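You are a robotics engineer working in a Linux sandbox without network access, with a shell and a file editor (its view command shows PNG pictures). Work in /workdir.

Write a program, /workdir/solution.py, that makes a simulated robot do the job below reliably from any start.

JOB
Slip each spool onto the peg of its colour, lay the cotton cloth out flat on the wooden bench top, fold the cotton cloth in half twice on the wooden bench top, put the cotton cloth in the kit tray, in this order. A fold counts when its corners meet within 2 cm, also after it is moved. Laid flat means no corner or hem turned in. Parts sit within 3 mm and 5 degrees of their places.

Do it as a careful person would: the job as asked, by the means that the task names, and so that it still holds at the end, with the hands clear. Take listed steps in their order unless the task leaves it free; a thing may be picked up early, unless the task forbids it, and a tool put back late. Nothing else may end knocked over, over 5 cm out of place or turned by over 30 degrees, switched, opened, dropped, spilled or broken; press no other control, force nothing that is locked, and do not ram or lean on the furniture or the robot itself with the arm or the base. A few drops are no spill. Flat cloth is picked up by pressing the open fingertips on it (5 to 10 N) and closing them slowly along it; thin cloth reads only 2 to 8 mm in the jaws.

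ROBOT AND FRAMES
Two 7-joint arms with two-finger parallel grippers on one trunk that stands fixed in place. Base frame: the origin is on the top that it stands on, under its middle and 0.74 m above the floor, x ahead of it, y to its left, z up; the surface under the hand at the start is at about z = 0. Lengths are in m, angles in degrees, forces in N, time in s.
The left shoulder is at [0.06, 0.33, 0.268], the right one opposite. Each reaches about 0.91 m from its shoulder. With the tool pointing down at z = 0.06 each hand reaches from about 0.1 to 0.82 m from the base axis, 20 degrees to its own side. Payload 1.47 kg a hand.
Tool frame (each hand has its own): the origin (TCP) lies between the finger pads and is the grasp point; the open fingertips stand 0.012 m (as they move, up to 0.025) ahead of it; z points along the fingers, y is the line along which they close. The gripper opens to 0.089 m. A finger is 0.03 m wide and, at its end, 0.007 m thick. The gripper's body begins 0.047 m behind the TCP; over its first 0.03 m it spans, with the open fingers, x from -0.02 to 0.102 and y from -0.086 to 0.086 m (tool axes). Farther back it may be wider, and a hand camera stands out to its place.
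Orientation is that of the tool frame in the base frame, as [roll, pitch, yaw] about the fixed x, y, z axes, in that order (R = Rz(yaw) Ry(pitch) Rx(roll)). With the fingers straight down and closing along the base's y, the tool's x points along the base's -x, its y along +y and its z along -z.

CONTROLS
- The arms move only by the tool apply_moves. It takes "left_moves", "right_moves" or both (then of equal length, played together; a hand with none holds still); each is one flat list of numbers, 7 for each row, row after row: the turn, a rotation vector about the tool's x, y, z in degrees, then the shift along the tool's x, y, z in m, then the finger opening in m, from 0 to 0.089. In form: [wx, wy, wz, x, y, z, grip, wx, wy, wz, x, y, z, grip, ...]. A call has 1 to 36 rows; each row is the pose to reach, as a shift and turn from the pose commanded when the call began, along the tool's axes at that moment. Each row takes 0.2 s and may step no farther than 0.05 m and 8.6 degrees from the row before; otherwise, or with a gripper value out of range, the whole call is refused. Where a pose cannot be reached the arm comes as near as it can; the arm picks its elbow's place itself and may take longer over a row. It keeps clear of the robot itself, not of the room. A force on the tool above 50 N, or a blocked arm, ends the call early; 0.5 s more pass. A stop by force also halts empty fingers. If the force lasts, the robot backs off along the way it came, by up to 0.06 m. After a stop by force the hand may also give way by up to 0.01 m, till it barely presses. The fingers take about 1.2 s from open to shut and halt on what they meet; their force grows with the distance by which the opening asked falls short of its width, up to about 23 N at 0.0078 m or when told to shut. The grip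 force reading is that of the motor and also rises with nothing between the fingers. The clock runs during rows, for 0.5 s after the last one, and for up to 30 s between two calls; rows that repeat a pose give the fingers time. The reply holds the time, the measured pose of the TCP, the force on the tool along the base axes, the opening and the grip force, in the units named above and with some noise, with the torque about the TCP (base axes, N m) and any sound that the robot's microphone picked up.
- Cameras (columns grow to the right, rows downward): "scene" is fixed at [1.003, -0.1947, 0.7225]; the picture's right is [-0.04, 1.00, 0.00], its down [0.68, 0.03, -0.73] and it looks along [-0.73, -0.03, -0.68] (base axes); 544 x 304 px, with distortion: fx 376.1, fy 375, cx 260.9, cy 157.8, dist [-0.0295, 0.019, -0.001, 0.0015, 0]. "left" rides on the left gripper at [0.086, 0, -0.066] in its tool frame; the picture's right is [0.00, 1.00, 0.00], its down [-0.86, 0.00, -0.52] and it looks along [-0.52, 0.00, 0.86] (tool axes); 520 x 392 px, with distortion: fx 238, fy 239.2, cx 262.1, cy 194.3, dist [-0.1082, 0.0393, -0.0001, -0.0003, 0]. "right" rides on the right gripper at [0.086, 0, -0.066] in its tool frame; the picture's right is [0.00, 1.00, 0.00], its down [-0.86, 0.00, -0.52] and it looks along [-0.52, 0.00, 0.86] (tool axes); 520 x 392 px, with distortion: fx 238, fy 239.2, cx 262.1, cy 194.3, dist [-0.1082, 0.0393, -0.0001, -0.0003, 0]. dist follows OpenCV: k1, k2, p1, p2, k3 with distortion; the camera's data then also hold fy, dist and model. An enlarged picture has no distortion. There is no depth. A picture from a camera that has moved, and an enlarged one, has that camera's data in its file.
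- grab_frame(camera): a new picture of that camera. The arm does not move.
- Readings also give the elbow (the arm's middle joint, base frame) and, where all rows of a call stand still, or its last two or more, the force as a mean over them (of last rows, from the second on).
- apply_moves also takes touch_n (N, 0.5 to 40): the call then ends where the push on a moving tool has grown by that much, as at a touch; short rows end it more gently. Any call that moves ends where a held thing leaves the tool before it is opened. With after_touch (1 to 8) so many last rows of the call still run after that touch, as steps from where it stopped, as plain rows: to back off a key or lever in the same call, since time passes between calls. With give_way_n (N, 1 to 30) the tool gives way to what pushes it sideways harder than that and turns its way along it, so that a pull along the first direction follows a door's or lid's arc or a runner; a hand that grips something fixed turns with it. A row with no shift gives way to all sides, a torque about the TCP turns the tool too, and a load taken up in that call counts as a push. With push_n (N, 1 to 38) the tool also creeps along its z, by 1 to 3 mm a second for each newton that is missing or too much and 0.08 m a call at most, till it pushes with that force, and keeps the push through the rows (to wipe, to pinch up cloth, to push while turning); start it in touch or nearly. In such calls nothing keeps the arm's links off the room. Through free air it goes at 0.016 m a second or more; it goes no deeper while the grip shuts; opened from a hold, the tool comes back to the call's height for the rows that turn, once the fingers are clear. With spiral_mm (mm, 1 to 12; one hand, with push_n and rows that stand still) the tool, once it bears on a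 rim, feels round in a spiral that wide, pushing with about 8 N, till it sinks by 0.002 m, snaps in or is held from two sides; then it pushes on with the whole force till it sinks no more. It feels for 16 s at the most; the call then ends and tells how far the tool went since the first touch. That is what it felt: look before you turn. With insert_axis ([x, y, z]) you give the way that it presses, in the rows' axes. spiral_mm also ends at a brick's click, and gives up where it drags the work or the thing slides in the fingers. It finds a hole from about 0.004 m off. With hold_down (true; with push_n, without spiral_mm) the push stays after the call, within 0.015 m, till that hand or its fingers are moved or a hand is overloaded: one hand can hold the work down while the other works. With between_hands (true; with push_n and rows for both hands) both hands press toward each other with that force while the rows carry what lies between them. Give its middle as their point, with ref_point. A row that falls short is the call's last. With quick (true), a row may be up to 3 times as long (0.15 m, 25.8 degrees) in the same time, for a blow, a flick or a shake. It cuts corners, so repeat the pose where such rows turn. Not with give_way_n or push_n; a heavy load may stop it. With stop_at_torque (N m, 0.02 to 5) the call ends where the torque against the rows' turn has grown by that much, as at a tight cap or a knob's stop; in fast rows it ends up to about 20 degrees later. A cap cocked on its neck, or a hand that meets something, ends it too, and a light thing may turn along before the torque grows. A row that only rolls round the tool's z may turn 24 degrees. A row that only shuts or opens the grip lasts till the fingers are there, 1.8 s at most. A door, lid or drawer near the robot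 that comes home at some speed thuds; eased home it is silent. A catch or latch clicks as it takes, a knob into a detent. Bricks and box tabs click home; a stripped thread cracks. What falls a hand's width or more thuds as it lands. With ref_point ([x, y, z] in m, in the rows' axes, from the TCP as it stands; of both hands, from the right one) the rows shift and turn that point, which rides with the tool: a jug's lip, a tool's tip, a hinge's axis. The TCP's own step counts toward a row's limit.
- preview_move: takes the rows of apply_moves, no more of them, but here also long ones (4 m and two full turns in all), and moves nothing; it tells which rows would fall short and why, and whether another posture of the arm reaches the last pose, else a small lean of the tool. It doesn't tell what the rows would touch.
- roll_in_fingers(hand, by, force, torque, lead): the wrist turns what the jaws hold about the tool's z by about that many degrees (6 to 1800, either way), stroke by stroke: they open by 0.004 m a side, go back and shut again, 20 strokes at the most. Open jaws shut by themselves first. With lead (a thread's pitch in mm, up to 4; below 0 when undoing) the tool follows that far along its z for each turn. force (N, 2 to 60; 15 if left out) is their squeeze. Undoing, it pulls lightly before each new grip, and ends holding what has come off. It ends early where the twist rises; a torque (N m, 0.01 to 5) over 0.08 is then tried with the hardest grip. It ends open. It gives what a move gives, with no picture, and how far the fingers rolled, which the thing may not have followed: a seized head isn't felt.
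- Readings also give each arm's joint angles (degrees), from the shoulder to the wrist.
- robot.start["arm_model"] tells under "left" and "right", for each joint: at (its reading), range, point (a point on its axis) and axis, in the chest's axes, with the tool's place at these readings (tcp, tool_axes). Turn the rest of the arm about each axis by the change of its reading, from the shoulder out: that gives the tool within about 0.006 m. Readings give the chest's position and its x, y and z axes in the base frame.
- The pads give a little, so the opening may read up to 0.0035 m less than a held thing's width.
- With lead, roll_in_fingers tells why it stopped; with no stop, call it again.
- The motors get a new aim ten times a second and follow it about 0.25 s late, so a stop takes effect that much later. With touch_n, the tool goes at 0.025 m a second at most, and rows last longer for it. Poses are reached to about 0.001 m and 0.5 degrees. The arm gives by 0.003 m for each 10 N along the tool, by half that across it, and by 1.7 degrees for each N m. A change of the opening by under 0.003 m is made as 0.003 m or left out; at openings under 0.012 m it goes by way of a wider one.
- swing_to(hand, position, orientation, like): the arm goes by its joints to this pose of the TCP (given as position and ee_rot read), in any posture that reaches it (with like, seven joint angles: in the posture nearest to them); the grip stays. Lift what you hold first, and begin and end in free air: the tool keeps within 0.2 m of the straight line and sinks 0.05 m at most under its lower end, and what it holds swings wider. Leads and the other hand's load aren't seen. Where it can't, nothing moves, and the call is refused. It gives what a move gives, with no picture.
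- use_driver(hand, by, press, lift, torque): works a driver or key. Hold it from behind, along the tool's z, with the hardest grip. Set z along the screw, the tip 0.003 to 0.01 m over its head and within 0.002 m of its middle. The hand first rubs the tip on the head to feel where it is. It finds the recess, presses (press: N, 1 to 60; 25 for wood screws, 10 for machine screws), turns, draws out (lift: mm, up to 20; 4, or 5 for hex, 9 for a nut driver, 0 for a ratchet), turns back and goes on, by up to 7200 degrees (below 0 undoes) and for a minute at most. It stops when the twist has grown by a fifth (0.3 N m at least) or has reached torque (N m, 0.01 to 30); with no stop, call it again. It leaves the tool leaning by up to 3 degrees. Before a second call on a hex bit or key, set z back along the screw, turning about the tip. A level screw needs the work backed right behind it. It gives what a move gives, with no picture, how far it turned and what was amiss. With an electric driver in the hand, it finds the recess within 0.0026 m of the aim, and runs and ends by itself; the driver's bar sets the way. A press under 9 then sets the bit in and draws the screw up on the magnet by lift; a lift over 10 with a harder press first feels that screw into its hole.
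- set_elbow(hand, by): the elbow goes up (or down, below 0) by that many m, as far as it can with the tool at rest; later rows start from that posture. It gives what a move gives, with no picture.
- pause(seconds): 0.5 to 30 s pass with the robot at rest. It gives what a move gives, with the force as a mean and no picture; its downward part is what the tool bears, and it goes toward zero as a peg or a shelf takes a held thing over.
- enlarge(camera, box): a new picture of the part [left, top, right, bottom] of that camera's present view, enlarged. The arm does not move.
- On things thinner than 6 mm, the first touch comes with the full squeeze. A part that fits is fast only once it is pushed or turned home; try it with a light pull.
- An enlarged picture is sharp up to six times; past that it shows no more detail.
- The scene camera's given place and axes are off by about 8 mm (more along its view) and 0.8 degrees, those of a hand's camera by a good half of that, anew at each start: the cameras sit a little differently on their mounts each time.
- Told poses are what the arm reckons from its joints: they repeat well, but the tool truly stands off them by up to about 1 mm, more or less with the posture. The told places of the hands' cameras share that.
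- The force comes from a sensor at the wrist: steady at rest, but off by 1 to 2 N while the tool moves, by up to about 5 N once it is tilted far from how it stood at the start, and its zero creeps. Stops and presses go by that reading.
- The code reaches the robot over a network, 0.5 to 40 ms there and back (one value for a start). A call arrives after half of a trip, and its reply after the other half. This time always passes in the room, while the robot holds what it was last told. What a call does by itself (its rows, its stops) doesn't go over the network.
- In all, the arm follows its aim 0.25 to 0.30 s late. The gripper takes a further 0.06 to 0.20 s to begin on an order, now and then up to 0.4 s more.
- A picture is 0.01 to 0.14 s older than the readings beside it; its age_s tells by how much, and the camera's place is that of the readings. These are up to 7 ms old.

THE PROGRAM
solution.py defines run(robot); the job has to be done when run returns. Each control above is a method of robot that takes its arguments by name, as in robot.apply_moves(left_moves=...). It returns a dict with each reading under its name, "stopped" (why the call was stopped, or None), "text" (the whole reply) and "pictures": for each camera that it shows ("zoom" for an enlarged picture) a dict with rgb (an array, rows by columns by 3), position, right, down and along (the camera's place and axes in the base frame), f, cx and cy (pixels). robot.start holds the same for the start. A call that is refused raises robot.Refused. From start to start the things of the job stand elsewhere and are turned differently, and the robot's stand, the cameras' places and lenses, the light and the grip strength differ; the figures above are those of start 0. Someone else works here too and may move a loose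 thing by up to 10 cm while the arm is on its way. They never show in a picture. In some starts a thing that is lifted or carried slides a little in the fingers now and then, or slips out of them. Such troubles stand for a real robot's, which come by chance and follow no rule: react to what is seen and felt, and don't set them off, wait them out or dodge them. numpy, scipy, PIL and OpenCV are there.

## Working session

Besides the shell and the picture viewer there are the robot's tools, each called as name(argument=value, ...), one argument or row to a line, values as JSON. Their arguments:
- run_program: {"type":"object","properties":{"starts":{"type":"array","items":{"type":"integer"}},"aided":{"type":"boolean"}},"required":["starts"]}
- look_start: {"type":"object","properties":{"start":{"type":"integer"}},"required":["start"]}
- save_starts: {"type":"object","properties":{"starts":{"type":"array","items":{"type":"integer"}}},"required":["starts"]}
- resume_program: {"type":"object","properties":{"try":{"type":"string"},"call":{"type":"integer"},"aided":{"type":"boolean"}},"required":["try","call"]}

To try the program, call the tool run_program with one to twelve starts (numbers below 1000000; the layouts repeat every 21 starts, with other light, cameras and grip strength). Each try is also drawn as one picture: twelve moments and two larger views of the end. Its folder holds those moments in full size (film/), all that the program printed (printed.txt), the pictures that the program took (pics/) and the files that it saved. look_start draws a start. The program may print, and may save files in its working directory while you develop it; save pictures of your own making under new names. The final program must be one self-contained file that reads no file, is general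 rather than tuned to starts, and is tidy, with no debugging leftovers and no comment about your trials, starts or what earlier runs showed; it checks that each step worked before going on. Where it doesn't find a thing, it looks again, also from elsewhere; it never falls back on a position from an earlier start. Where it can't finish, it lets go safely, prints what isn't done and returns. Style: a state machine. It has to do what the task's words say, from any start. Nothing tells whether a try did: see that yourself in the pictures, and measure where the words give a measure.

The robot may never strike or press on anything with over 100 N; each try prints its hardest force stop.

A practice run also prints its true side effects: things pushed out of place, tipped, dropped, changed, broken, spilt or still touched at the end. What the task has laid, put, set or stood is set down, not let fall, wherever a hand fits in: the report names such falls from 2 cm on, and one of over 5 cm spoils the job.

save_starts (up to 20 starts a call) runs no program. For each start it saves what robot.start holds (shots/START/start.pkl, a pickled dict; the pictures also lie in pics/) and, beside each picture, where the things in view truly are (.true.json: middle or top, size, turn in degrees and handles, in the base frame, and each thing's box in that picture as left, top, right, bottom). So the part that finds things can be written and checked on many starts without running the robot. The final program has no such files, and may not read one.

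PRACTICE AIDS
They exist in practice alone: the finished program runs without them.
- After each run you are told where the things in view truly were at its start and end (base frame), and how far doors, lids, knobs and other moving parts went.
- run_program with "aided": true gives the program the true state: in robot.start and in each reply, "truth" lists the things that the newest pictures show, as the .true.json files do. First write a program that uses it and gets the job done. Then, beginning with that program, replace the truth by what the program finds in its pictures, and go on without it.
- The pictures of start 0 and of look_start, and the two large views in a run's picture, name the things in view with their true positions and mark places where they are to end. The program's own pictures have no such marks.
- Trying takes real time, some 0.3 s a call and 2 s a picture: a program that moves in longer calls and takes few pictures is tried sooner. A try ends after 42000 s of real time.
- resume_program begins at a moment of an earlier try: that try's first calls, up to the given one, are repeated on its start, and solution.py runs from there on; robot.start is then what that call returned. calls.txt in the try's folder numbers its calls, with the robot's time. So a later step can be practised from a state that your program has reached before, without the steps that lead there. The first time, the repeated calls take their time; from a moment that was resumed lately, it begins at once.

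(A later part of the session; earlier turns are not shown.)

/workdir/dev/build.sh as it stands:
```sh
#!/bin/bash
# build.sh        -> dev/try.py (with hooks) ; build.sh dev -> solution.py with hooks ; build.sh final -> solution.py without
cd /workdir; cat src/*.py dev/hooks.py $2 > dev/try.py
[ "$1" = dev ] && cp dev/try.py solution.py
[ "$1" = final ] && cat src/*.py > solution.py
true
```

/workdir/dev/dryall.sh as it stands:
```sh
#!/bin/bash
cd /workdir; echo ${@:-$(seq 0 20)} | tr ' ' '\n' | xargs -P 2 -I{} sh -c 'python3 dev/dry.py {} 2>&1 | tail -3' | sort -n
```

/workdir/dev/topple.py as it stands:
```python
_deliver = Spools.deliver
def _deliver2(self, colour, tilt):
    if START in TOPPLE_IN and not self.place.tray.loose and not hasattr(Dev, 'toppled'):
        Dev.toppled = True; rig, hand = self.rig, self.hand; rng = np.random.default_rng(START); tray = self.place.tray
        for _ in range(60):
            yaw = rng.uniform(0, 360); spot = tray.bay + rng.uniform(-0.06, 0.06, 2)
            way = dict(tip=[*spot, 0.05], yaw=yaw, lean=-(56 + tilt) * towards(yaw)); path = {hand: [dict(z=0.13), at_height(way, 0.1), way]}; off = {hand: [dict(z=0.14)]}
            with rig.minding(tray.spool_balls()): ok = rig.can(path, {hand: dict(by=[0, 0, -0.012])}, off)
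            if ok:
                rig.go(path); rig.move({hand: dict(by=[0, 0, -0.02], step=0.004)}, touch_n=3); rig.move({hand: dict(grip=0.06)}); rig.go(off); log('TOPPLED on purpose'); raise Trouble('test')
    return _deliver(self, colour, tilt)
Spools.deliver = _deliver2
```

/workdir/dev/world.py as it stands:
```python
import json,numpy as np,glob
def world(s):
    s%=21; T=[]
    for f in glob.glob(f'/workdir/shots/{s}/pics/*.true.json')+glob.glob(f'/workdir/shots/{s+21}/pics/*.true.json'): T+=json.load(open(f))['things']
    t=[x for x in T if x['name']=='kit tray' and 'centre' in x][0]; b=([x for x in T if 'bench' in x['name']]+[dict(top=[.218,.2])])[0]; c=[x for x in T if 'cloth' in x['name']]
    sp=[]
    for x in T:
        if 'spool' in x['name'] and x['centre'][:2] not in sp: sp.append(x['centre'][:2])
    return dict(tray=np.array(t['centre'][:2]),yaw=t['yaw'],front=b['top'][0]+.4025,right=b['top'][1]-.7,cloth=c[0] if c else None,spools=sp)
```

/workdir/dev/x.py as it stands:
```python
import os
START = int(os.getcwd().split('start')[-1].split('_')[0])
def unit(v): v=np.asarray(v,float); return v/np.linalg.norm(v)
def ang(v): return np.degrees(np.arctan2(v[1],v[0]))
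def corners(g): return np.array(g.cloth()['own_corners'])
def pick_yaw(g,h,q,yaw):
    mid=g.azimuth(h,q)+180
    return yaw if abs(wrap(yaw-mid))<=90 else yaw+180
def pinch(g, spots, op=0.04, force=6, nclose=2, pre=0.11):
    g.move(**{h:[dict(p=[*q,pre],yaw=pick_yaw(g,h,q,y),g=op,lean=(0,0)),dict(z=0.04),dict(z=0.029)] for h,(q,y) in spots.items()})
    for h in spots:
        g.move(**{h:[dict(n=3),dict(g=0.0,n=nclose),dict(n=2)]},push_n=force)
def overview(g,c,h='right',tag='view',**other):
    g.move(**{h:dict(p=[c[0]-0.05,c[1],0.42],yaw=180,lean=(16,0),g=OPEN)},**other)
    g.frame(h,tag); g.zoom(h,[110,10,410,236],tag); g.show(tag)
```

```bash
cd /workdir; cat dev/dry.py; cat dev/fake.py
```

```text
import os; os.environ['OMP_NUM_THREADS']=os.environ['OPENBLAS_NUM_THREADS']='1'
import sys,time; sys.path.insert(0,'/workdir/dev')
from fake import *
cv2.setNumThreads(1)
n=int(sys.argv[1]); ns=load(n,'/workdir/dev/try.py'); f=Fake(n,ns); t=time.time(); ns['run'](f); L=open('log.txt').read().splitlines()
short={'survey':'V','mount_spools':'M','feel_edge':'E','inspect':'.','spread':'S','haul':'h','fold_once':'1','bring_out':'b','fold_twice':'2','turn_round':'r','stow':'T','finish':'F'}
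print(n,''.join(short[l.split()[1]] if l.startswith('STATE') else '!' if l.startswith('TROUBLE') else 'd' if l.startswith('DRAW (True') else '' for l in L),'sim',f.r['time_s'],'cpu',round(time.time()-t),L[-1],*[l[:330] for l in L if l.startswith('TROUBLE')][:1])
# kinematic stand-in for the robot with a crude renderer and a scripted cloth, to catch errors offline
import pickle,numpy as np,json,glob,os,sys,cv2
from scipy.spatial.transform import Rotation
from world import world
WOOD=np.array([205.,171,140]); HANDS=('left','right')
def tinted(t,g): return WOOD*g*np.exp([t[0],0,t[1]])
def tw(a): return np.array([np.cos(np.radians(a)),np.sin(np.radians(a))])
def perp(v): return np.array([-v[1],v[0]])
def unit(v): return v/np.linalg.norm(v)
class Fake:
    class Refused(Exception): pass
    def __init__(s,n,ns):
        s.start=pickle.load(open(f'/workdir/shots/{n}/start.pkl','rb')); s.ns=ns; s.w=w=world(n); s.rng=np.random.default_rng(n)
        s.r=dict(s.start); s.r['pictures']={}
        s.arm={h:ns['Arm'](h,s.start['arm_model'][h],np.array(s.start['chest position'])) for h in HANDS}
        t=cv2.GaussianBlur(s.rng.normal(size=(1200,1200)).astype(np.float32),(0,0),2.0); s.tex=1+0.035*t/t.std()
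        u=tw(w['yaw']); v=perp(u); s.cols=list(ns['COLOURS'].values())
        s.pegs=[w['tray']+0.1275*v+a*u for a in (.09,.03,-.03,-.09)]
        sp=[]
        for p in w['spools']:
            if all(np.linalg.norm(np.subtract(p,q))>0.02 for q in sp): sp.append(np.array(p))
        s.lying={3:float(os.environ['TOPPLE'])} if os.environ.get('TOPPLE') else {}; s.spools=sp; s.held={h:None for h in HANDS}; s.lays=0; s.closed={}
        c=np.array(w['cloth']['own_corners'])[:,:2]; s.hem(c[2],c[3],0.13); s.log=[]
    def hem(s,a,b,depth):
        e=unit(b-a); n=perp(e); s.poly=np.array([a,b,b+n*0.06,(a+b)/2+n*depth*0.8,a+n*0.06]); s.origin=(a+b)/2; s.e=e
    def rect(s,c,t,L,W,e,origin):
        p=perp(t); s.poly=np.array([c+t*L/2*i+p*W/2*j for i,j in ((1,-1),(1,1),(-1,1),(-1,-1))]); s.e=e; s.origin=origin
    def R(s,h): return Rotation.from_euler('xyz',s.r[h+'_ee_rot'],degrees=True).as_matrix()
    def P(s,h): return np.array(s.r[h+'_position'])
    def _set(s,h,p,R,q):
        s.r[h+'_position']=list(p); s.r[h+'_ee_rot']=list(Rotation.from_matrix(R).as_euler('xyz',degrees=True)); s.r[h+'_joint angles']=list(q)
    def swing_to(s,hand,position,orientation,like):
        s._set(hand,position,Rotation.from_euler('xyz',orientation,degrees=True).as_matrix(),like); s.r['time_s']=round(s.r['time_s']+3.5,1); return dict(s.r)
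    def apply_moves(s,left_moves=None,right_moves=None,**o):
        tag=s.ns['Dev'].tag; before={h:(s.P(h),s.R(h)) for h in HANDS}; released=[]
        if left_moves and right_moves: assert len(left_moves)==len(right_moves)
        for h,m in (('left',left_moves),('right',right_moves)):
            if m is None: continue
            m=np.array(m).reshape(-1,7); p0=s.P(h); R0=s.R(h); q=np.array(s.r[h+'_joint angles']); pp,Rp=p0,R0; assert len(m)<=36
            if tag=='spread' and h=='left' and o.get('touch_n',9)<2: m=m.copy(); d=np.linalg.norm(p0-s.P('right')); m[:,3:6]*=(0.329-d)/(0.345-d)
            for row in m:
                p=p0+R0@row[3:6]; R=R0@Rotation.from_rotvec(row[:3],degrees=True).as_matrix()
                assert np.linalg.norm(p-pp)<=0.05 and s.ns['turn_between'](R,Rp)<=8.6,('row too long',np.linalg.norm(p-pp),s.ns['turn_between'](R,Rp))
                q2=s.arm[h].inverse(q,p,R,steps=30); q=q if q2 is None else q2; pp,Rp=p,R
            s._set(h,p,R,q); g=m[-1,6]; pad=(p+0.012*R[:,2])
            if g==0 and s.held[h] is None:
                k=[i for i,x in enumerate(s.spools) if np.linalg.norm(x-pad[:2])<0.01]
                s.held[h]=k[0] if k and tag=='mount_spools' else 'cloth'; s.closed[h]=pad[:2]
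            elif g>0.01 and s.held[h] is not None:
                if s.held[h]=='cloth': released.append(h)
                else: s.spools[s.held[h]]=(before[h][0]+0.012*before[h][1][:,2])[:2]; s.lying.pop(s.held[h],0)
                s.held[h]=None
            s.r[h+'_width']=g if s.held[h] is None else 0.004 if s.held[h]=='cloth' else 0.033; s.r[h+'_gripper_force']=22 if g==0 else 0
            if 'push_n' in o and tag in ('haul','bring_out','turn_round') and (h=='right' or right_moves is None):
                D=R@R0.T; s.poly=(s.poly-p0[:2])@D[:2,:2].T+p[:2]; s.origin=s.poly.mean(0)
        if released:
            mid=np.mean([before[h][0][:2] for h in released],axis=0); X=np.array([1.,0])
            if tag=='spread' and len(released)==2:
                s.lays+=1; s.rect(mid+[0.009-0.325+0.1775,0],X,0.355,0.355,perp(X),mid)
                if s.lays<int(os.environ.get('LAYS',1)): p=s.poly; s.poly=np.array([p[0],p[1]-0.06*perp(X),p[1]-0.12*X,p[2],p[3]])
            elif tag=='spread':
                a,b=s.poly[:2].copy(); d=mid-s.closed[released[0]]; near=np.linalg.norm(a-s.closed[released[0]])<np.linalg.norm(b-s.closed[released[0]])
                if near: a=a+d; b=a+unit(b-a)*min(np.linalg.norm(b-a),0.28)
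                else: b=b+d; a=b+unit(a-b)*min(np.linalg.norm(b-a),0.28)
                s.hem(a,b,0.16)
            elif tag=='fold_once': s.rect(mid+[0,0.01-0.0885],X,0.355,0.177,X,mid)
            elif tag=='fold_twice': c=np.array([s.poly[:,0].min()+0.089,s.poly[:,1].mean()]); s.rect(c,X,0.177,0.177,X,c)
            elif tag=='stow':
                d=s.ns['Dev'].job.place.tray.bay; t=tw(s.w['yaw']); s.rect(d,t,0.177,0.177,t,d)
        if tag=='feel_edge' and o.get('touch_n')==3:
            s.r['right_position'][0]=s.w['front']+0.0196; return dict(s.r,stopped='touch')
        s.r['time_s']=round(s.r['time_s']+0.5+0.2*(len(left_moves or right_moves)//7),1); return dict(s.r)
    def pause(s,seconds): return dict(s.r)
    def camera(s,h):
        R=s.R(h); return dict(position=s.P(h)+R@[0.086,0,-0.066],right=R@[0,1,0.],down=R@[-0.8562,0,-0.5167],along=R@[-0.5167,0,0.8562],f=238.,cx=262.1,cy=194.3)
    def render(s,c):
        X,Y=np.meshgrid((np.arange(520)-c['cx'])/c['f'],(np.arange(392)-c['cy'])/c['f']); ray=X[...,None]*c['right']+Y[...,None]*c['down']+c['along']
        k=-1/np.minimum(ray[...,2:],-1e-3); at=lambda z:c['position'][:2]+ray[...,:2]*k*(c['position'][2]-z)
        p=at(0); on=(p[...,0]<s.w['front']+0.011)&(p[...,1]>s.w['right']-0.015); q=np.where(on[...,None],p,at(-0.74)); q=((q+1.2)/0.002).astype(np.float32)
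        im=cv2.remap(s.tex,q[...,0],q[...,1],cv2.INTER_LINEAR,borderMode=cv2.BORDER_WRAP)[...,None]*WOOD
        def disc(x,r,z,col):
            d=at(z)-x; im[d[...,0]**2+d[...,1]**2<r*r]=col
        for x,col in zip(s.pegs,s.cols): disc(x,0.021,0.007,tinted(col,0.5))
        p=at(0.003); inside=np.zeros(p.shape[:2],bool)
        for a,b in zip(s.poly,np.roll(s.poly,-1,0)):
            inside^=((a[1]>p[...,1])!=(b[1]>p[...,1]))&(p[...,0]<(b[0]-a[0])*(p[...,1]-a[1])/(b[1]-a[1]+1e-12)+a[0])
        inside&=p[...,0]<s.w['front']+0.021
        white=np.cos(2*np.pi*((p-s.origin)@s.e-0.0045)/0.0236)>0.75
        im[inside]=tinted((-0.45,0.65),0.55); im[inside&white]=tinted((-0.2,0.25),1.1)
        for i,x in enumerate(s.spools):
            if i in s.held.values(): continue
            if i in s.lying:
                d=at(0.026)-x; a=tw(s.lying[i]); u,v=np.abs(d@a),np.abs(d@perp(a)); im[(u<0.021)&(v<0.017)]=tinted((-0.1,0.02),1.2); im[(u<0.0175)&(v<0.0155)]=tinted(s.cols[i],0.5); continue
            for z in (0.008,0.016,0.024,0.032,0.04): disc(x,0.015,z,tinted(s.cols[i],0.5))
            disc(x,0.017,0.048,tinted((-0.1,0.02),1.2)); disc(x,0.005,0.048,WOOD*0.3)
        return dict(c,rgb=np.clip(cv2.GaussianBlur(im,(0,0),0.6)-4,0,255).astype(np.uint8))
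    def grab_frame(s,camera): return dict(stopped=None,pictures={camera:s.start['pictures']['scene'] if camera=='scene' else s.render(s.camera(camera))})
    def enlarge(s,camera,box):
        c=s.camera(camera); k=520/(box[2]-box[0])/1.07; assert min(box)>=0 and box[2]<=520 and box[3]<=392
        c.update(f=238*k,cx=260+(c['cx']-(box[0]+box[2])/2)*k,cy=196+(c['cy']-(box[1]+box[3])/2)*k); return dict(stopped=None,pictures={'zoom':s.render(c)})
def load(n,path='/workdir/solution.py'):
    os.makedirs(f'/tmp/start{n}',exist_ok=True); os.chdir(f'/tmp/start{n}')
    ns={}; exec(compile(open(path).read(),path,'exec'),ns); real=ns["_share"]; ns["hanging_depth"]=lambda *a:real(*a)*0+(0.3 if ns["Dev"].job.visits["spread"]>=int(os.environ.get("BUNCH",0)) else 0.2); return ns
```

```bash
cd /workdir; (echo "MAX_REAL = 4400; TOPPLE_IN=(1,7,10,12)"; cat dev/topple.py) > /tmp/x.py; dev/build.sh x /tmp/x.py; BUNCH=2 LAYS=2 dev/dryall.sh 1 7 10 12; grep -h "TOPPLE\|STAND_UP\|TROUBLE" /tmp/start{1,7,10,12}/log.txt | cut -c1-250
```

```text
1 VM!MME.S.S.h.1.b.2.r.b.T.F sim 342.3 cpu 23 The job is done. TROUBLE test ['mount_spools:1870', 'mount:1169', '_deliver2:2091'] lsway-10
7 VM!MME.S.S.h.1.b.2.r.b.T.F sim 347.8 cpu 24 The job is done. TROUBLE test ['mount_spools:1870', 'mount:1169', '_deliver2:2091'] lwall-9
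10 VM!MME.S.S.h.1.b.2.r.b.T.F sim 339.6 cpu 23 The job is done. TROUBLE test ['mount_spools:1870', 'mount:1169', '_deliver2:2091'] lwall-90
12 VM!MME.S.S.h.1.b.2.r.b.T.F sim 341.6 cpu 24 The job is done. TROUBLE test ['mount_spools:1870', 'mount:1169', '_deliver2:2091'] lwall-12
TOPPLED on purpose
TROUBLE test ['mount_spools:1870', 'mount:1169', '_deliver2:2091'] lsway-10
TOPPLED on purpose
TROUBLE test ['mount_spools:1870', 'mount:1169', '_deliver2:2091'] lwall-9
TOPPLED on purpose
TROUBLE test ['mount_spools:1870', 'mount:1169', '_deliver2:2091'] lwall-90
TOPPLED on purpose
TROUBLE test ['mount_spools:1870', 'mount:1169', '_deliver2:2091'] lwall-12
```

```bash
cd /workdir; (echo "MAX_REAL = 4400; TOPPLE_IN=(64,70,73)"; cat dev/topple.py) > /tmp/x.py; dev/build.sh dev /tmp/x.py; python3 -m py_compile solution.py && tail -15 solution.py | cut -c1-150; rm -rf /tmp/src_037; cp -r src /tmp/src_037
```

```text
        self.place.eyes.wide(max(HANDS, key=self.rig.width))
Fingers.carry = _carry2
MAX_REAL = 4400; TOPPLE_IN=(64,70,73)
_deliver = Spools.deliver
def _deliver2(self, colour, tilt):
    if START in TOPPLE_IN and not self.place.tray.loose and not hasattr(Dev, 'toppled'):
        Dev.toppled = True; rig, hand = self.rig, self.hand; rng = np.random.default_rng(START); tray = self.place.tray
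        for _ in range(60):
            yaw = rng.uniform(0, 360); spot = tray.bay + rng.uniform(-0.06, 0.06, 2)
            way = dict(tip=[*spot, 0.05], yaw=yaw, lean=-(56 + tilt) * towards(yaw)); path = {hand: [dict(z=0.13), at_height(way, 0.1), way]}; off = {
            with rig.minding(tray.spool_balls()): ok = rig.can(path, {hand: dict(by=[0, 0, -0.012])}, off)
            if ok:
                rig.go(path); rig.move({hand: dict(by=[0, 0, -0.02], step=0.004)}, touch_n=3); rig.move({hand: dict(grip=0.06)}); rig.go(off); log('TO
    return _deliver(self, colour, tilt)
Spools.deliver = _deliver2
```

run_program(
  starts=[63,64,65,66,67,68,70,72,73,75,78,80],
  aided=true,
)

```text
start 63: the program ran to its end; ended at 657 s after 336 calls; force stops 0; side effects: none; picture: runs/037_start63/film.png
truly, at the start (base frame, m): twine spool middle [0.4, 0.128, 0.027], turned -14.0 degrees; twine spool middle [0.386, 0.028, 0.027], turned -14.0 degrees; twine spool middle [0.524, 0.087, 0.027], turned -14.0 degrees; twine spool middle [0.476, -0.004, 0.027], turned -14.0 degrees; cotton cloth middle [0.205, -0.63, 0.023], its own corners [[0.118, -0.717, 0.009], [0.224, -0.697, 0.001], [0.267, -0.711, 0.032], [0.175, -0.555, 0.001]], 27% lying open; wooden bench top top [0.217, -0.12, 0.0], turned 90.0 degrees; kit tray top [0.444, 0.057, 0.006], turned 166.0 degrees; kit tray middle [0.437, 0.026, 0.025], turned 166.0 degrees
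truly, at the end (base frame, m): twine spool middle [0.493, -0.121, 0.027], turned -29.0 degrees; twine spool middle [0.435, -0.106, 0.027], turned -20.0 degrees; twine spool middle [0.377, -0.092, 0.027], turned -39.0 degrees; twine spool middle [0.319, -0.078, 0.027], turned -33.0 degrees; cotton cloth middle [0.467, -0.377, 0.003], its own corners [[0.525, -0.202, 0.003], [0.52, -0.552, 0.006], [0.31, -0.553, 0.001], [0.316, -0.203, 0.004]], 71% lying open; wooden bench top top [0.217, -0.12, 0.0], turned 90.0 degrees; kit tray top [0.444, 0.055, 0.006], turned 166.0 degrees; kit tray middle [0.436, 0.025, 0.025], turned 166.0 degrees

start 64: the program ran to its end; ended at 376 s after 199 calls; force stops 0; side effects: none; picture: runs/037_start64/film.png
truly, at the start (base frame, m): twine spool middle [0.298, 0.312, 0.027], turned 86.0 degrees; twine spool middle [0.398, 0.315, 0.027], turned 86.0 degrees; twine spool middle [0.316, 0.441, 0.027], turned 86.0 degrees; twine spool middle [0.414, 0.41, 0.027], turned 86.0 degrees; cotton cloth middle [0.325, -0.259, 0.025], its own corners [[0.236, -0.337, 0.003], [0.325, -0.317, 0.025], [0.4, -0.356, 0.001], [0.31, -0.148, 0.001]], 26% lying open; wooden bench top top [0.218, 0.23, 0.0], turned 90.0 degrees; kit tray top [0.36, 0.368, 0.006], turned -94.0 degrees; kit tray middle [0.391, 0.366, 0.025], turned -94.0 degrees
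truly, at the end (base frame, m): twine spool middle [0.524, 0.445, 0.027], turned 105.0 degrees; twine spool middle [0.52, 0.385, 0.027], turned 96.0 degrees; twine spool middle [0.516, 0.325, 0.027], turned 63.0 degrees; twine spool middle [0.512, 0.265, 0.027], turned 59.0 degrees; cotton cloth middle [0.341, 0.374, 0.009], its own corners [[0.263, 0.462, 0.009], [0.264, 0.463, 0.008], [0.264, 0.465, 0.007], [0.279, 0.444, 0.01]], 26% lying open; wooden bench top top [0.218, 0.23, 0.0], turned 90.0 degrees; kit tray top [0.36, 0.366, 0.006], turned -94.0 degrees; kit tray middle [0.391, 0.364, 0.025], turned -94.0 degrees

start 65: the program ran to its end; ended at 409 s after 203 calls; force stops 0; side effects: none; picture: runs/037_start65/film.png
truly, at the start (base frame, m): twine spool middle [0.406, 0.414, 0.027], turned -5.0 degrees; twine spool middle [0.407, 0.313, 0.027], turned -5.0 degrees; twine spool middle [0.535, 0.392, 0.027], turned -5.0 degrees; twine spool middle [0.501, 0.295, 0.027], turned -5.0 degrees; cotton cloth middle [0.31, -0.317, 0.024], its own corners [[0.234, -0.409, 0.004], [0.303, -0.358, 0.022], [0.433, -0.393, 0.01], [0.286, -0.225, 0.001]], 25% lying open; wooden bench top top [0.218, 0.18, 0.0], turned 90.0 degrees; kit tray top [0.461, 0.35, 0.006], turned 175.0 degrees; kit tray middle [0.458, 0.319, 0.025], turned 175.0 degrees
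truly, at the end (base frame, m): twine spool middle [0.538, 0.183, 0.027], turned -35.0 degrees; twine spool middle [0.478, 0.189, 0.027], turned -21.0 degrees; twine spool middle [0.419, 0.194, 0.027], turned -34.0 degrees; twine spool middle [0.359, 0.199, 0.027], turned -24.0 degrees; cotton cloth middle [0.451, 0.354, 0.009], its own corners [[0.376, 0.443, 0.009], [0.373, 0.443, 0.008], [0.372, 0.443, 0.007], [0.38, 0.443, 0.01]], 26% lying open; wooden bench top top [0.218, 0.18, 0.0], turned 90.0 degrees; kit tray top [0.462, 0.349, 0.006], turned 175.0 degrees; kit tray middle [0.459, 0.318, 0.025], turned 175.0 degrees

start 66: the program ran to its end; ended at 619 s after 323 calls; force stops 0; side effects: none; picture: runs/037_start66/film.png
truly, at the start (base frame, m): twine spool middle [0.243, 0.301, 0.027], turned 67.0 degrees; twine spool middle [0.339, 0.271, 0.027], turned 67.0 degrees; twine spool middle [0.303, 0.417, 0.027], turned 67.0 degrees; twine spool middle [0.385, 0.354, 0.027], turned 67.0 degrees; cotton cloth middle [0.315, -0.363, 0.024], its own corners [[0.258, -0.474, 0.001], [0.327, -0.406, 0.024], [0.368, -0.386, 0.001], [0.221, -0.314, 0.001]], 21% lying open; wooden bench top top [0.218, 0.18, 0.0], turned 90.0 degrees; kit tray top [0.32, 0.333, 0.006], turned -113.0 degrees; kit tray middle [0.349, 0.321, 0.025], turned -113.0 degrees
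truly, at the end (base frame, m): twine spool middle [0.502, 0.353, 0.027], turned 79.0 degrees; twine spool middle [0.479, 0.298, 0.027], turned 74.0 degrees; twine spool middle [0.454, 0.243, 0.027], turned 35.0 degrees; twine spool middle [0.432, 0.188, 0.027], turned 41.0 degrees; cotton cloth middle [0.31, 0.339, 0.009], its own corners [[0.263, 0.444, 0.011], [0.275, 0.446, 0.007], [0.261, 0.448, 0.007], [0.27, 0.448, 0.012]], 26% lying open; wooden bench top top [0.218, 0.18, 0.0], turned 90.0 degrees; kit tray top [0.321, 0.333, 0.006], turned -113.0 degrees; kit tray middle [0.35, 0.321, 0.025], turned -113.0 degrees

start 67: the program ran to its end; ended at 380 s after 190 calls; force stops 0; side effects: none; picture: runs/037_start67/film.png
truly, at the start (base frame, m): twine spool middle [0.316, 0.303, 0.027], turned 78.0 degrees; twine spool middle [0.416, 0.292, 0.027], turned 78.0 degrees; twine spool middle [0.354, 0.428, 0.027], turned 78.0 degrees; twine spool middle [0.446, 0.383, 0.027], turned 78.0 degrees; cotton cloth middle [0.266, -0.302, 0.022], its own corners [[0.166, -0.359, 0.002], [0.271, -0.348, 0.001], [0.345, -0.41, 0.001], [0.275, -0.192, 0.001]], 29% lying open; wooden bench top top [0.218, 0.18, 0.0], turned 90.0 degrees; kit tray top [0.386, 0.35, 0.006], turned -102.0 degrees; kit tray middle [0.417, 0.343, 0.025], turned -102.0 degrees
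truly, at the end (base frame, m): twine spool middle [0.563, 0.398, 0.027], turned 91.0 degrees; twine spool middle [0.55, 0.34, 0.027], turned 85.0 degrees; twine spool middle [0.537, 0.281, 0.027], turned 53.0 degrees; twine spool middle [0.523, 0.223, 0.027], turned 61.0 degrees; cotton cloth middle [0.372, 0.351, 0.009], its own corners [[0.307, 0.45, 0.012], [0.311, 0.45, 0.012], [0.3, 0.448, 0.007], [0.3, 0.446, 0.013]], 26% lying open; wooden bench top top [0.218, 0.18, 0.0], turned 90.0 degrees; kit tray top [0.388, 0.346, 0.006], turned -103.0 degrees; kit tray middle [0.419, 0.339, 0.025], turned -103.0 degrees

start 68: the program ran to its end; ended at 639 s after 306 calls; force stops 0; side effects: none; picture: runs/037_start68/film.png
truly, at the start (base frame, m): twine spool middle [0.446, 0.281, 0.027], turned -172.0 degrees; twine spool middle [0.423, 0.378, 0.027], turned -172.0 degrees; twine spool middle [0.316, 0.274, 0.027], turned -172.0 degrees; twine spool middle [0.328, 0.376, 0.027], turned -172.0 degrees; cotton cloth middle [0.253, -0.3, 0.022], its own corners [[0.219, -0.426, 0.018], [0.294, -0.336, 0.008], [0.326, -0.326, 0.008], [0.195, -0.239, 0.001]], 23% lying open; wooden bench top top [0.218, 0.23, 0.0], turned 90.0 degrees; kit tray top [0.379, 0.331, 0.006], turned 7.0 degrees; kit tray middle [0.375, 0.362, 0.025], turned 7.0 degrees
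truly, at the end (base frame, m): twine spool middle [0.271, 0.479, 0.027], turned -130.0 degrees; twine spool middle [0.33, 0.487, 0.027], turned -150.0 degrees; twine spool middle [0.39, 0.495, 0.027], turned -136.0 degrees; twine spool middle [0.45, 0.502, 0.027], turned -159.0 degrees; cotton cloth middle [0.517, -0.082, 0.007], its own corners [[0.553, -0.275, 0.001], [0.562, -0.22, 0.033], [0.628, 0.092, 0.009], [0.427, -0.015, 0.003]], 47% lying open; wooden bench top top [0.218, 0.23, 0.0], turned 90.0 degrees; kit tray top [0.38, 0.333, 0.006], turned 7.0 degrees; kit tray middle [0.376, 0.364, 0.025], turned 7.0 degrees

start 70: the program ran to its end; ended at 14 s after 8 calls; force stops 0; side effects: none; picture: runs/037_start70/film.png
truly, at the start (base frame, m): twine spool middle [0.463, 0.205, 0.027], turned -132.0 degrees; twine spool middle [0.382, 0.264, 0.027], turned -132.0 degrees; twine spool middle [0.369, 0.114, 0.027], turned -132.0 degrees; twine spool middle [0.311, 0.2, 0.027], turned -132.0 degrees; cotton cloth middle [0.285, -0.361, 0.022], its own corners [[0.199, -0.453, 0.001], [0.303, -0.394, 0.001], [0.412, -0.392, 0.008], [0.206, -0.273, 0.001]], 29% lying open; wooden bench top top [0.218, 0.13, 0.0], turned 90.0 degrees; kit tray top [0.38, 0.199, 0.006], turned 48.0 degrees; kit tray middle [0.356, 0.22, 0.025], turned 48.0 degrees
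truly, at the end (base frame, m): twine spool middle [0.463, 0.205, 0.027], turned -132.0 degrees; twine spool middle [0.382, 0.264, 0.027], turned -132.0 degrees; twine spool middle [0.369, 0.114, 0.027], turned -132.0 degrees; twine spool middle [0.311, 0.2, 0.027], turned -132.0 degrees; cotton cloth middle [0.285, -0.361, 0.022], its own corners [[0.199, -0.453, 0.001], [0.303, -0.394, 0.001], [0.412, -0.392, 0.008], [0.206, -0.273, 0.001]], 29% lying open; wooden bench top top [0.218, 0.13, 0.0], turned 90.0 degrees; kit tray top [0.38, 0.199, 0.006], turned 48.0 degrees; kit tray middle [0.356, 0.22, 0.025], turned 48.0 degrees

start 72: the program ran to its end; ended at 373 s after 187 calls; force stops 0; side effects: none; picture: runs/037_start72/film.png
truly, at the start (base frame, m): twine spool middle [0.312, 0.392, 0.027], turned 31.0 degrees; twine spool middle [0.373, 0.311, 0.027], turned 31.0 degrees; twine spool middle [0.428, 0.451, 0.027], turned 31.0 degrees; twine spool middle [0.459, 0.352, 0.027], turned 31.0 degrees; cotton cloth middle [0.263, -0.359, 0.02], its own corners [[0.218, -0.48, 0.011], [0.309, -0.404, 0.001], [0.345, -0.399, 0.018], [0.201, -0.288, 0.001]], 28% lying open; kit tray top [0.394, 0.373, 0.006], turned -149.0 degrees; kit tray middle [0.41, 0.346, 0.025], turned -149.0 degrees
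truly, at the end (base frame, m): twine spool middle [0.552, 0.284, 0.027], turned 12.0 degrees; twine spool middle [0.501, 0.253, 0.027], turned 25.0 degrees; twine spool middle [0.45, 0.22, 0.027], turned -2.0 degrees; twine spool middle [0.399, 0.19, 0.027], turned 6.0 degrees; cotton cloth middle [0.382, 0.361, 0.009], its own corners [[0.285, 0.426, 0.009], [0.291, 0.428, 0.009], [0.272, 0.419, 0.007], [0.275, 0.421, 0.008]], 25% lying open; wooden bench top top [0.218, 0.18, 0.0], turned 90.0 degrees; kit tray top [0.393, 0.372, 0.006], turned -149.0 degrees; kit tray middle [0.409, 0.345, 0.025], turned -149.0 degrees

start 73: the program ran to its end; ended at 405 s after 210 calls; force stops 0; side effects: none; picture: runs/037_start73/film.png
truly, at the start (base frame, m): twine spool middle [0.357, 0.366, 0.027], turned -21.0 degrees; twine spool middle [0.331, 0.269, 0.027], turned -21.0 degrees; twine spool middle [0.475, 0.311, 0.027], turned -21.0 degrees; twine spool middle [0.416, 0.226, 0.027], turned -21.0 degrees; cotton cloth middle [0.227, -0.374, 0.025], its own corners [[0.157, -0.471, 0.001], [0.246, -0.443, 0.018], [0.344, -0.434, 0.002], [0.171, -0.297, 0.001]], 24% lying open; wooden bench top top [0.218, 0.13, 0.0], turned 90.0 degrees; kit tray top [0.392, 0.29, 0.006], turned 159.0 degrees; kit tray middle [0.381, 0.261, 0.025], turned 159.0 degrees
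truly, at the end (base frame, m): twine spool middle [0.422, 0.105, 0.027], turned -58.0 degrees; twine spool middle [0.365, 0.127, 0.027], turned 131.0 degrees; twine spool middle [0.309, 0.147, 0.027], turned -53.0 degrees; twine spool middle [0.253, 0.168, 0.027], turned -44.0 degrees; cotton cloth middle [0.377, 0.296, 0.008], its own corners [[0.325, 0.404, 0.009], [0.327, 0.402, 0.008], [0.326, 0.405, 0.007], [0.33, 0.397, 0.016]], 26% lying open; wooden bench top top [0.218, 0.13, 0.0], turned 90.0 degrees; kit tray top [0.393, 0.286, 0.006], turned 160.0 degrees; kit tray middle [0.382, 0.256, 0.025], turned 160.0 degrees

start 75: the program ran to its end; ended at 340 s after 173 calls; force stops 0; side effects: none; picture: runs/037_start75/film.png
truly, at the start (base frame, m): twine spool middle [0.453, 0.334, 0.027], turned -102.0 degrees; twine spool middle [0.353, 0.344, 0.027], turned -102.0 degrees; twine spool middle [0.417, 0.208, 0.027], turned -102.0 degrees; twine spool middle [0.324, 0.253, 0.027], turned -102.0 degrees; cotton cloth middle [0.312, -0.343, 0.026], its own corners [[0.224, -0.427, 0.013], [0.313, -0.405, 0.001], [0.407, -0.431, 0.004], [0.303, -0.241, 0.001]], 24% lying open; wooden bench top top [0.218, 0.18, 0.0], turned 90.0 degrees; kit tray top [0.384, 0.287, 0.006], turned 78.0 degrees; kit tray middle [0.353, 0.293, 0.025], turned 78.0 degrees
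truly, at the end (base frame, m): twine spool middle [0.213, 0.222, 0.027], turned -136.0 degrees; twine spool middle [0.225, 0.281, 0.027], turned -120.0 degrees; twine spool middle [0.236, 0.34, 0.027], turned -73.0 degrees; twine spool middle [0.247, 0.4, 0.027], turned -61.0 degrees; cotton cloth middle [0.365, 0.282, 0.011], its own corners [[0.317, 0.377, 0.029], [0.307, 0.375, 0.03], [0.304, 0.376, 0.014], [0.323, 0.373, 0.03]], 24% lying open; wooden bench top top [0.218, 0.18, 0.0], turned 90.0 degrees; kit tray top [0.386, 0.282, 0.006], turned 79.0 degrees; kit tray middle [0.355, 0.288, 0.025], turned 79.0 degrees

start 78: the program ran to its end; ended at 623 s after 329 calls; force stops 0; side effects: none; picture: runs/037_start78/film.png
truly, at the start (base frame, m): twine spool middle [0.415, 0.229, 0.027], turned -158.0 degrees; twine spool middle [0.369, 0.318, 0.027], turned -158.0 degrees; twine spool middle [0.291, 0.19, 0.027], turned -158.0 degrees; twine spool middle [0.277, 0.292, 0.027], turned -158.0 degrees; cotton cloth middle [0.278, -0.383, 0.021], its own corners [[0.177, -0.444, 0.001], [0.288, -0.44, 0.003], [0.342, -0.483, 0.012], [0.278, -0.264, 0.001]], 23% lying open; wooden bench top top [0.167, 0.13, 0.0], turned 90.0 degrees; kit tray top [0.338, 0.261, 0.006], turned 22.0 degrees; kit tray middle [0.326, 0.29, 0.025], turned 22.0 degrees
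truly, at the end (base frame, m): twine spool middle [0.197, 0.376, 0.027], turned -120.0 degrees; twine spool middle [0.252, 0.399, 0.027], turned -137.0 degrees; twine spool middle [0.309, 0.421, 0.027], turned -107.0 degrees; twine spool middle [0.364, 0.442, 0.027], turned -121.0 degrees; cotton cloth middle [0.359, 0.269, 0.009], its own corners [[0.424, 0.367, 0.008], [0.422, 0.367, 0.009], [0.423, 0.366, 0.01], [0.421, 0.366, 0.007]], 25% lying open; wooden bench top top [0.167, 0.13, 0.0], turned 90.0 degrees; kit tray top [0.339, 0.262, 0.006], turned 21.0 degrees; kit tray middle [0.327, 0.291, 0.025], turned 21.0 degrees

start 80: the program ran to its end; ended at 365 s after 190 calls; force stops 0; side effects: none; picture: runs/037_start80/film.png
truly, at the start (base frame, m): twine spool middle [0.265, 0.216, 0.027], turned 92.0 degrees; twine spool middle [0.364, 0.23, 0.027], turned 92.0 degrees; twine spool middle [0.269, 0.346, 0.027], turned 92.0 degrees; twine spool middle [0.37, 0.326, 0.027], turned 92.0 degrees; cotton cloth middle [0.297, -0.401, 0.023], its own corners [[0.195, -0.486, 0.018], [0.284, -0.458, 0.036], [0.349, -0.481, 0.003], [0.255, -0.304, 0.001]], 23% lying open; wooden bench top top [0.218, 0.13, 0.0], turned 90.0 degrees; kit tray top [0.321, 0.279, 0.006], turned -88.0 degrees; kit tray middle [0.352, 0.28, 0.025], turned -88.0 degrees
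truly, at the end (base frame, m): twine spool middle [0.475, 0.372, 0.027], turned 128.0 degrees; twine spool middle [0.478, 0.311, 0.027], turned 108.0 degrees; twine spool middle [0.48, 0.252, 0.027], turned 78.0 degrees; twine spool middle [0.483, 0.192, 0.027], turned 76.0 degrees; cotton cloth middle [0.3, 0.278, 0.009], its own corners [[0.216, 0.357, 0.008], [0.215, 0.354, 0.009], [0.215, 0.358, 0.007], [0.214, 0.357, 0.007]], 25% lying open; wooden bench top top [0.218, 0.13, 0.0], turned 90.0 degrees; kit tray top [0.321, 0.276, 0.006], turned -88.0 degrees; kit tray middle [0.352, 0.278, 0.025], turned -88.0 degrees
```

```bash
cd /workdir; python3 dev/seq.py 037; cat runs/037_start70/log.txt | cut -c1-250
```

```text
63 M M [79:0.27] d(0.57) [91:0.54] L0(#1:2.1 H0.05,256) [110:0.41] L180(#0:1.7 H0.14,231) [129:0.47] L0(fresh1:2.2 H0.00,231) [148:0.55] h [161:0.69] L180(#0:3.4 H0.00,333) [179:0.71] L180(#0:2.7 H0.01,294) [198:0.64] L180(#0:3.7 H0.00,330) [216:0.58] L0(fresh0:2.8 H0.01,254) [235:0.6] L180(#0:2.3 H0.02,304) [253:0.57] L180(#0:3.5 H0.00,331) [271:0.73] L180(#0:3.5 H0.00,329) [289:0.74] L180(#0:3.5 H0.00,330) [307:0.73] L180(#0:3.3 H0.00,327) [325:0.81] L180(#0:3.7 H0.00,331) t 656.8 real 4409 

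64 M !<test> M M M [103:0.26] L0(#0:2.2 H0.27,326) [121:0.82] h [134:1.0] F1 [146:0.5/18] b [153:0.5/19] F2 [168:0.27/26] R [177:0.26/24] b [184:0.26/24] STOW [198:0.26/26] FIN t 374.2 real 2116 

65 M M [72:0.25] L0(#0:1.6 H0.26,259) [91:0.51] L180(#0:2.7 H0.33,245) [110:0.56] L180(#0:3.4 H0.33,330) [124:0.72] h [135:0.99] F1 [151:0.5/6] b [158:0.51/11] F2 [172:0.27/12] R [181:0.26/8] b [188:0.24/9] STOW [202:0.26/9] FIN t 407.6 real 2568 

66 M M [73:0.21] !<the fingers did not get hold of the cloth> [100:0.21] d(0.07) [109:0.28] L0(fresh0:2.2 H0.16,271) [128:0.44] L180(#0:2.4 H0.31,290) [143:0.68] h [156:0.98] L0(#0:3.0 H0.30,330) [174:0.81] h [187:0.99] L0(#0:2.4 H0.29,307) [205:0.81] h [218:1.0] L0(#0:1.3 H0.31,322) [237:0.82] h [250:0.99] F1 [262:0.51/12] b [269:0.52/13] F2 [283:0.26/13] R [292:0.27/21] b [299:0.26/21] STOW !<the arm fell short> !<the arm fell short> !<the arm fell short> !<the arm fell short> !<the arm fell short> !<the arm fell short> !<the arm fell short> !<the arm fell short> t 617.3 real 4072 

67 M M [75:0.29] L0(#0:2.4 H0.22,262) [94:0.56] L180(#0:1.5 H0.29,301) [113:0.75] h [126:1.0] F1 [138:0.49/18] b [145:0.49/25] F2 [159:0.25/15] R [168:0.26/10] b [175:0.25/10] STOW [189:0.26/12] FIN t 377.3 real 2319 

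68 M M [74:0.23] L180(#2:0.9 H0.17,219) [93:0.32] L180(#0:2.1 H0.21,335) [111:0.39] L0(fresh1:2.2 H0.16,297) [130:0.4] L180(#1:2.3 H0.29,325) [148:0.73] h [161:0.98] F1 [177:0.5/10] L0(fresh0:4.0 H0.27,237) [196:0.61] L180(#0:3.2 H0.30,331) [214:0.71] h [227:1.0] F1 [239:0.5/8] L0(fresh0:4.0 H0.18,233) [258:0.5] L180(#0:2.4 H0.23,322) [276:0.4] L0(#1:1.8 H0.17,344) [294:0.45] L0(fresh0:2.2 H0.10,255) t 638.9 real 4438 

70 M !<no place to look from> M !<no place to look from> M !<no place to look from> M !<no place to look from> M !<no place to look from> M !<no place to look from> M !<no place to look from> M !<no place to look from> M !<no place to look from> M !<no place to look from> M !<no place to look from> M !<no place to look from> t 13.6 real 41 

72 M M [74:0.28] d(0.0) [88:0.51] L180(#0:2.6 H0.28,330) [106:0.71] h [119:0.99] F1 [135:0.51/18] b [142:0.52/23] F2 [156:0.26/24] R [165:0.26/19] b [172:0.25/19] STOW [186:0.25/21] FIN t 371.0 real 2117 

73 M !<test> M M M [104:0.24] L0(#0:2.2 H0.27,345) [122:0.73] h [135:1.0] F1 [151:0.51/10] b [158:0.5/10] b [165:0.5/14] F2 [179:0.25/13] R [188:0.26/7] b [195:0.24/12] STOW [209:0.26/13] FIN t 402.7 real 2237 

75 M M [78:0.24] L0(#0:1.8 H0.28,338) [96:0.81] h [109:0.99] F1 [121:0.52/12] b [128:0.53/18] F2 [142:0.26/26] R [151:0.26/22] b [158:0.26/21] STOW [172:0.24/25] FIN t 338.1 real 2003 

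78 M M [77:0.23] L0(#0:0.9 H0.26,282) [96:0.57] h [109:0.92] L0(#0:3.6 H0.30,347) [127:0.76] h [140:1.0] L0(#0:0.7 H0.30,331) [158:0.81] h [171:1.0] F1 [187:0.51/7] b [195:0.52/9] h [207:0.51] L0(fresh0:4.0 H0.27,233) [226:0.45] L180(#0:3.7 H0.32,333) [244:0.79] h [257:0.99] F1 [273:0.51/7] b [281:0.49/9] F2 [295:0.26/11] R [305:0.26/8] b [312:0.26/8] STOW [328:0.25/4] FIN t 621.3 real 3789 

80 M M [75:0.23] d(0.0) [89:0.43] L180(#0:2.4 H0.32,302) [109:0.76] h [122:0.98] F1 [138:0.5/5] b [145:0.5/11] F2 [159:0.26/7] R [168:0.27/7] b [175:0.26/8] STOW [190:0.25/4] FIN t 365.2 real 2184 

STATE survey t 0 real 0
  [1] t=5.5 r swing p=[0.537, -0.1596, 0.28] o=[110, 0, 0] F=[0.4, 0.0, -0.1] w=0.0889 gf=0.0 j=[24, 6, -5, 102, 0, 73, 89]  
  [2] t=11.0 l swing p=[0.5367, 0.1594, 0.2796] o=[-110, 0, 0] F=[-0.1, 0.0, -0.2] w=0.0889 gf=0.0 j=[22, 6, -3, 102, 0, 73, 89]  
  [3] t=12.1 l p=[0.4796, 0.1803, 0.2803] o=[-110, 0, 0] F=[0.3, -0.1, -0.1] w=0.0889 gf=0.1 j=[22, -6, -3, 116, 0, 71, 90]  
  [3] t=12.1 r p=[0.4787, -0.1803, 0.2801] o=[110, 0, 0] F=[0.3, -0.1, 0.0] w=0.0889 gf=0.0 j=[24, -6, -4, 115, 0, 71, 90]  
  [6] t=13.6 l p=[0.4993, 0.1599, 0.1691] o=[-140, 0, 0] F=[0.0, -0.1, -0.5] w=0.0889 gf=0.0 j=[23, 4, -2, 122, 0, 54, 61]  
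  [6] t=13.6 r p=[0.5012, -0.1595, 0.1697] o=[140, 0, 0] F=[0.0, 0.0, 0.0] w=0.0889 gf=0.0 j=[25, 4, -4, 122, 0, 54, 61]  
SURVEY front 623 right -319 tray [347, 225] cloth [151, -265] {'left': ([-11, 54, 3], [0.56, -0.58, 17.96]), 'right': ([-2, 1, -3], [-0.35, -0.29, -0.03])}
STATE mount_spools t 13.6 real 38
TROUBLE no place to look from ['mount_spools:1861', 'see_tray:1091', 'look:1087'] rack-66
TRUE trouble call 8 [[199, -453, 1], [303, -394, 1], [412, -392, 8], [206, -273, 1]] open 0.29 top 0.078 spread [120, 238]
mount_spools: no place to look from
STATE mount_spools t 13.6 real 38
TROUBLE no place to look from ['mount_spools:1861', 'see_tray:1091', 'look:1087'] rack-66
TRUE trouble call 8 [[199, -453, 1], [303, -394, 1], [412, -392, 8], [206, -273, 1]] open 0.29 top 0.078 spread [120, 238]
mount_spools: no place to look from
STATE mount_spools t 13.6 real 39
TROUBLE no place to look from ['mount_spools:1861', 'see_tray:1091', 'look:1087'] rack-66
TRUE trouble call 8 [[199, -453, 1], [303, -394, 1], [412, -392, 8], [206, -273, 1]] open 0.29 top 0.078 spread [120, 238]
mount_spools: no place to look from
STATE mount_spools t 13.6 real 39
TROUBLE no place to look from ['mount_spools:1861', 'see_tray:1091', 'look:1087'] rack-66
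TRUE trouble call 8 [[199, -453, 1], [303, -394, 1], [412, -392, 8], [206, -273, 1]] open 0.29 top 0.078 spread [120, 238]
mount_spools: no place to look from
STATE mount_spools t 13.6 real 39
TROUBLE no place to look from ['mount_spools:1861', 'see_tray:1091', 'look:1087'] rack-66
TRUE trouble call 8 [[199, -453, 1], [303, -394, 1], [412, -392, 8], [206, -273, 1]] open 0.29 top 0.078 spread [120, 238]
mount_spools: no place to look from
STATE mount_spools t 13.6 real 40
TROUBLE no place to look from ['mount_spools:1861', 'see_tray:1091', 'look:1087'] rack-66
TRUE trouble call 8 [[199, -453, 1], [303, -394, 1], [412, -392, 8], [206, -273, 1]] open 0.29 top 0.078 spread [120, 238]
mount_spools: no place to look from
STATE mount_spools t 13.6 real 40
TROUBLE no place to look from ['mount_spools:1861', 'see_tray:1091', 'look:1087'] rack-66
TRUE trouble call 8 [[199, -453, 1], [303, -394, 1], [412, -392, 8], [206, -273, 1]] open 0.29 top 0.078 spread [120, 238]
mount_spools: no place to look from
STATE mount_spools t 13.6 real 40
TROUBLE no place to look from ['mount_spools:1861', 'see_tray:1091', 'look:1087'] rack-66
TRUE trouble call 8 [[199, -453, 1], [303, -394, 1], [412, -392, 8], [206, -273, 1]] open 0.29 top 0.078 spread [120, 238]
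mount_spools: no place to look from
STATE mount_spools t 13.6 real 40
TROUBLE no place to look from ['mount_spools:1861', 'see_tray:1091', 'look:1087'] rack-66
TRUE trouble call 8 [[199, -453, 1], [303, -394, 1], [412, -392, 8], [206, -273, 1]] open 0.29 top 0.078 spread [120, 238]
mount_spools: no place to look from
STATE mount_spools t 13.6 real 41
TROUBLE no place to look from ['mount_spools:1861', 'see_tray:1091', 'look:1087'] rack-66
TRUE trouble call 8 [[199, -453, 1], [303, -394, 1], [412, -392, 8], [206, -273, 1]] open 0.29 top 0.078 spread [120, 238]
mount_spools: no place to look from
STATE mount_spools t 13.6 real 41
TROUBLE no place to look from ['mount_spools:1861', 'see_tray:1091', 'look:1087'] rack-66
TRUE trouble call 8 [[199, -453, 1], [303, -394, 1], [412, -392, 8], [206, -273, 1]] open 0.29 top 0.078 spread [120, 238]
mount_spools: no place to look from
STATE mount_spools t 13.6 real 41
TROUBLE no place to look from ['mount_spools:1861', 'see_tray:1091', 'look:1087'] rack-66
TRUE trouble call 8 [[199, -453, 1], [303, -394, 1], [412, -392, 8], [206, -273, 1]] open 0.29 top 0.078 spread [120, 238]
mount_spools: no place to look from
Not done: spools on their pegs, cloth folded twice, cloth in the tray
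```

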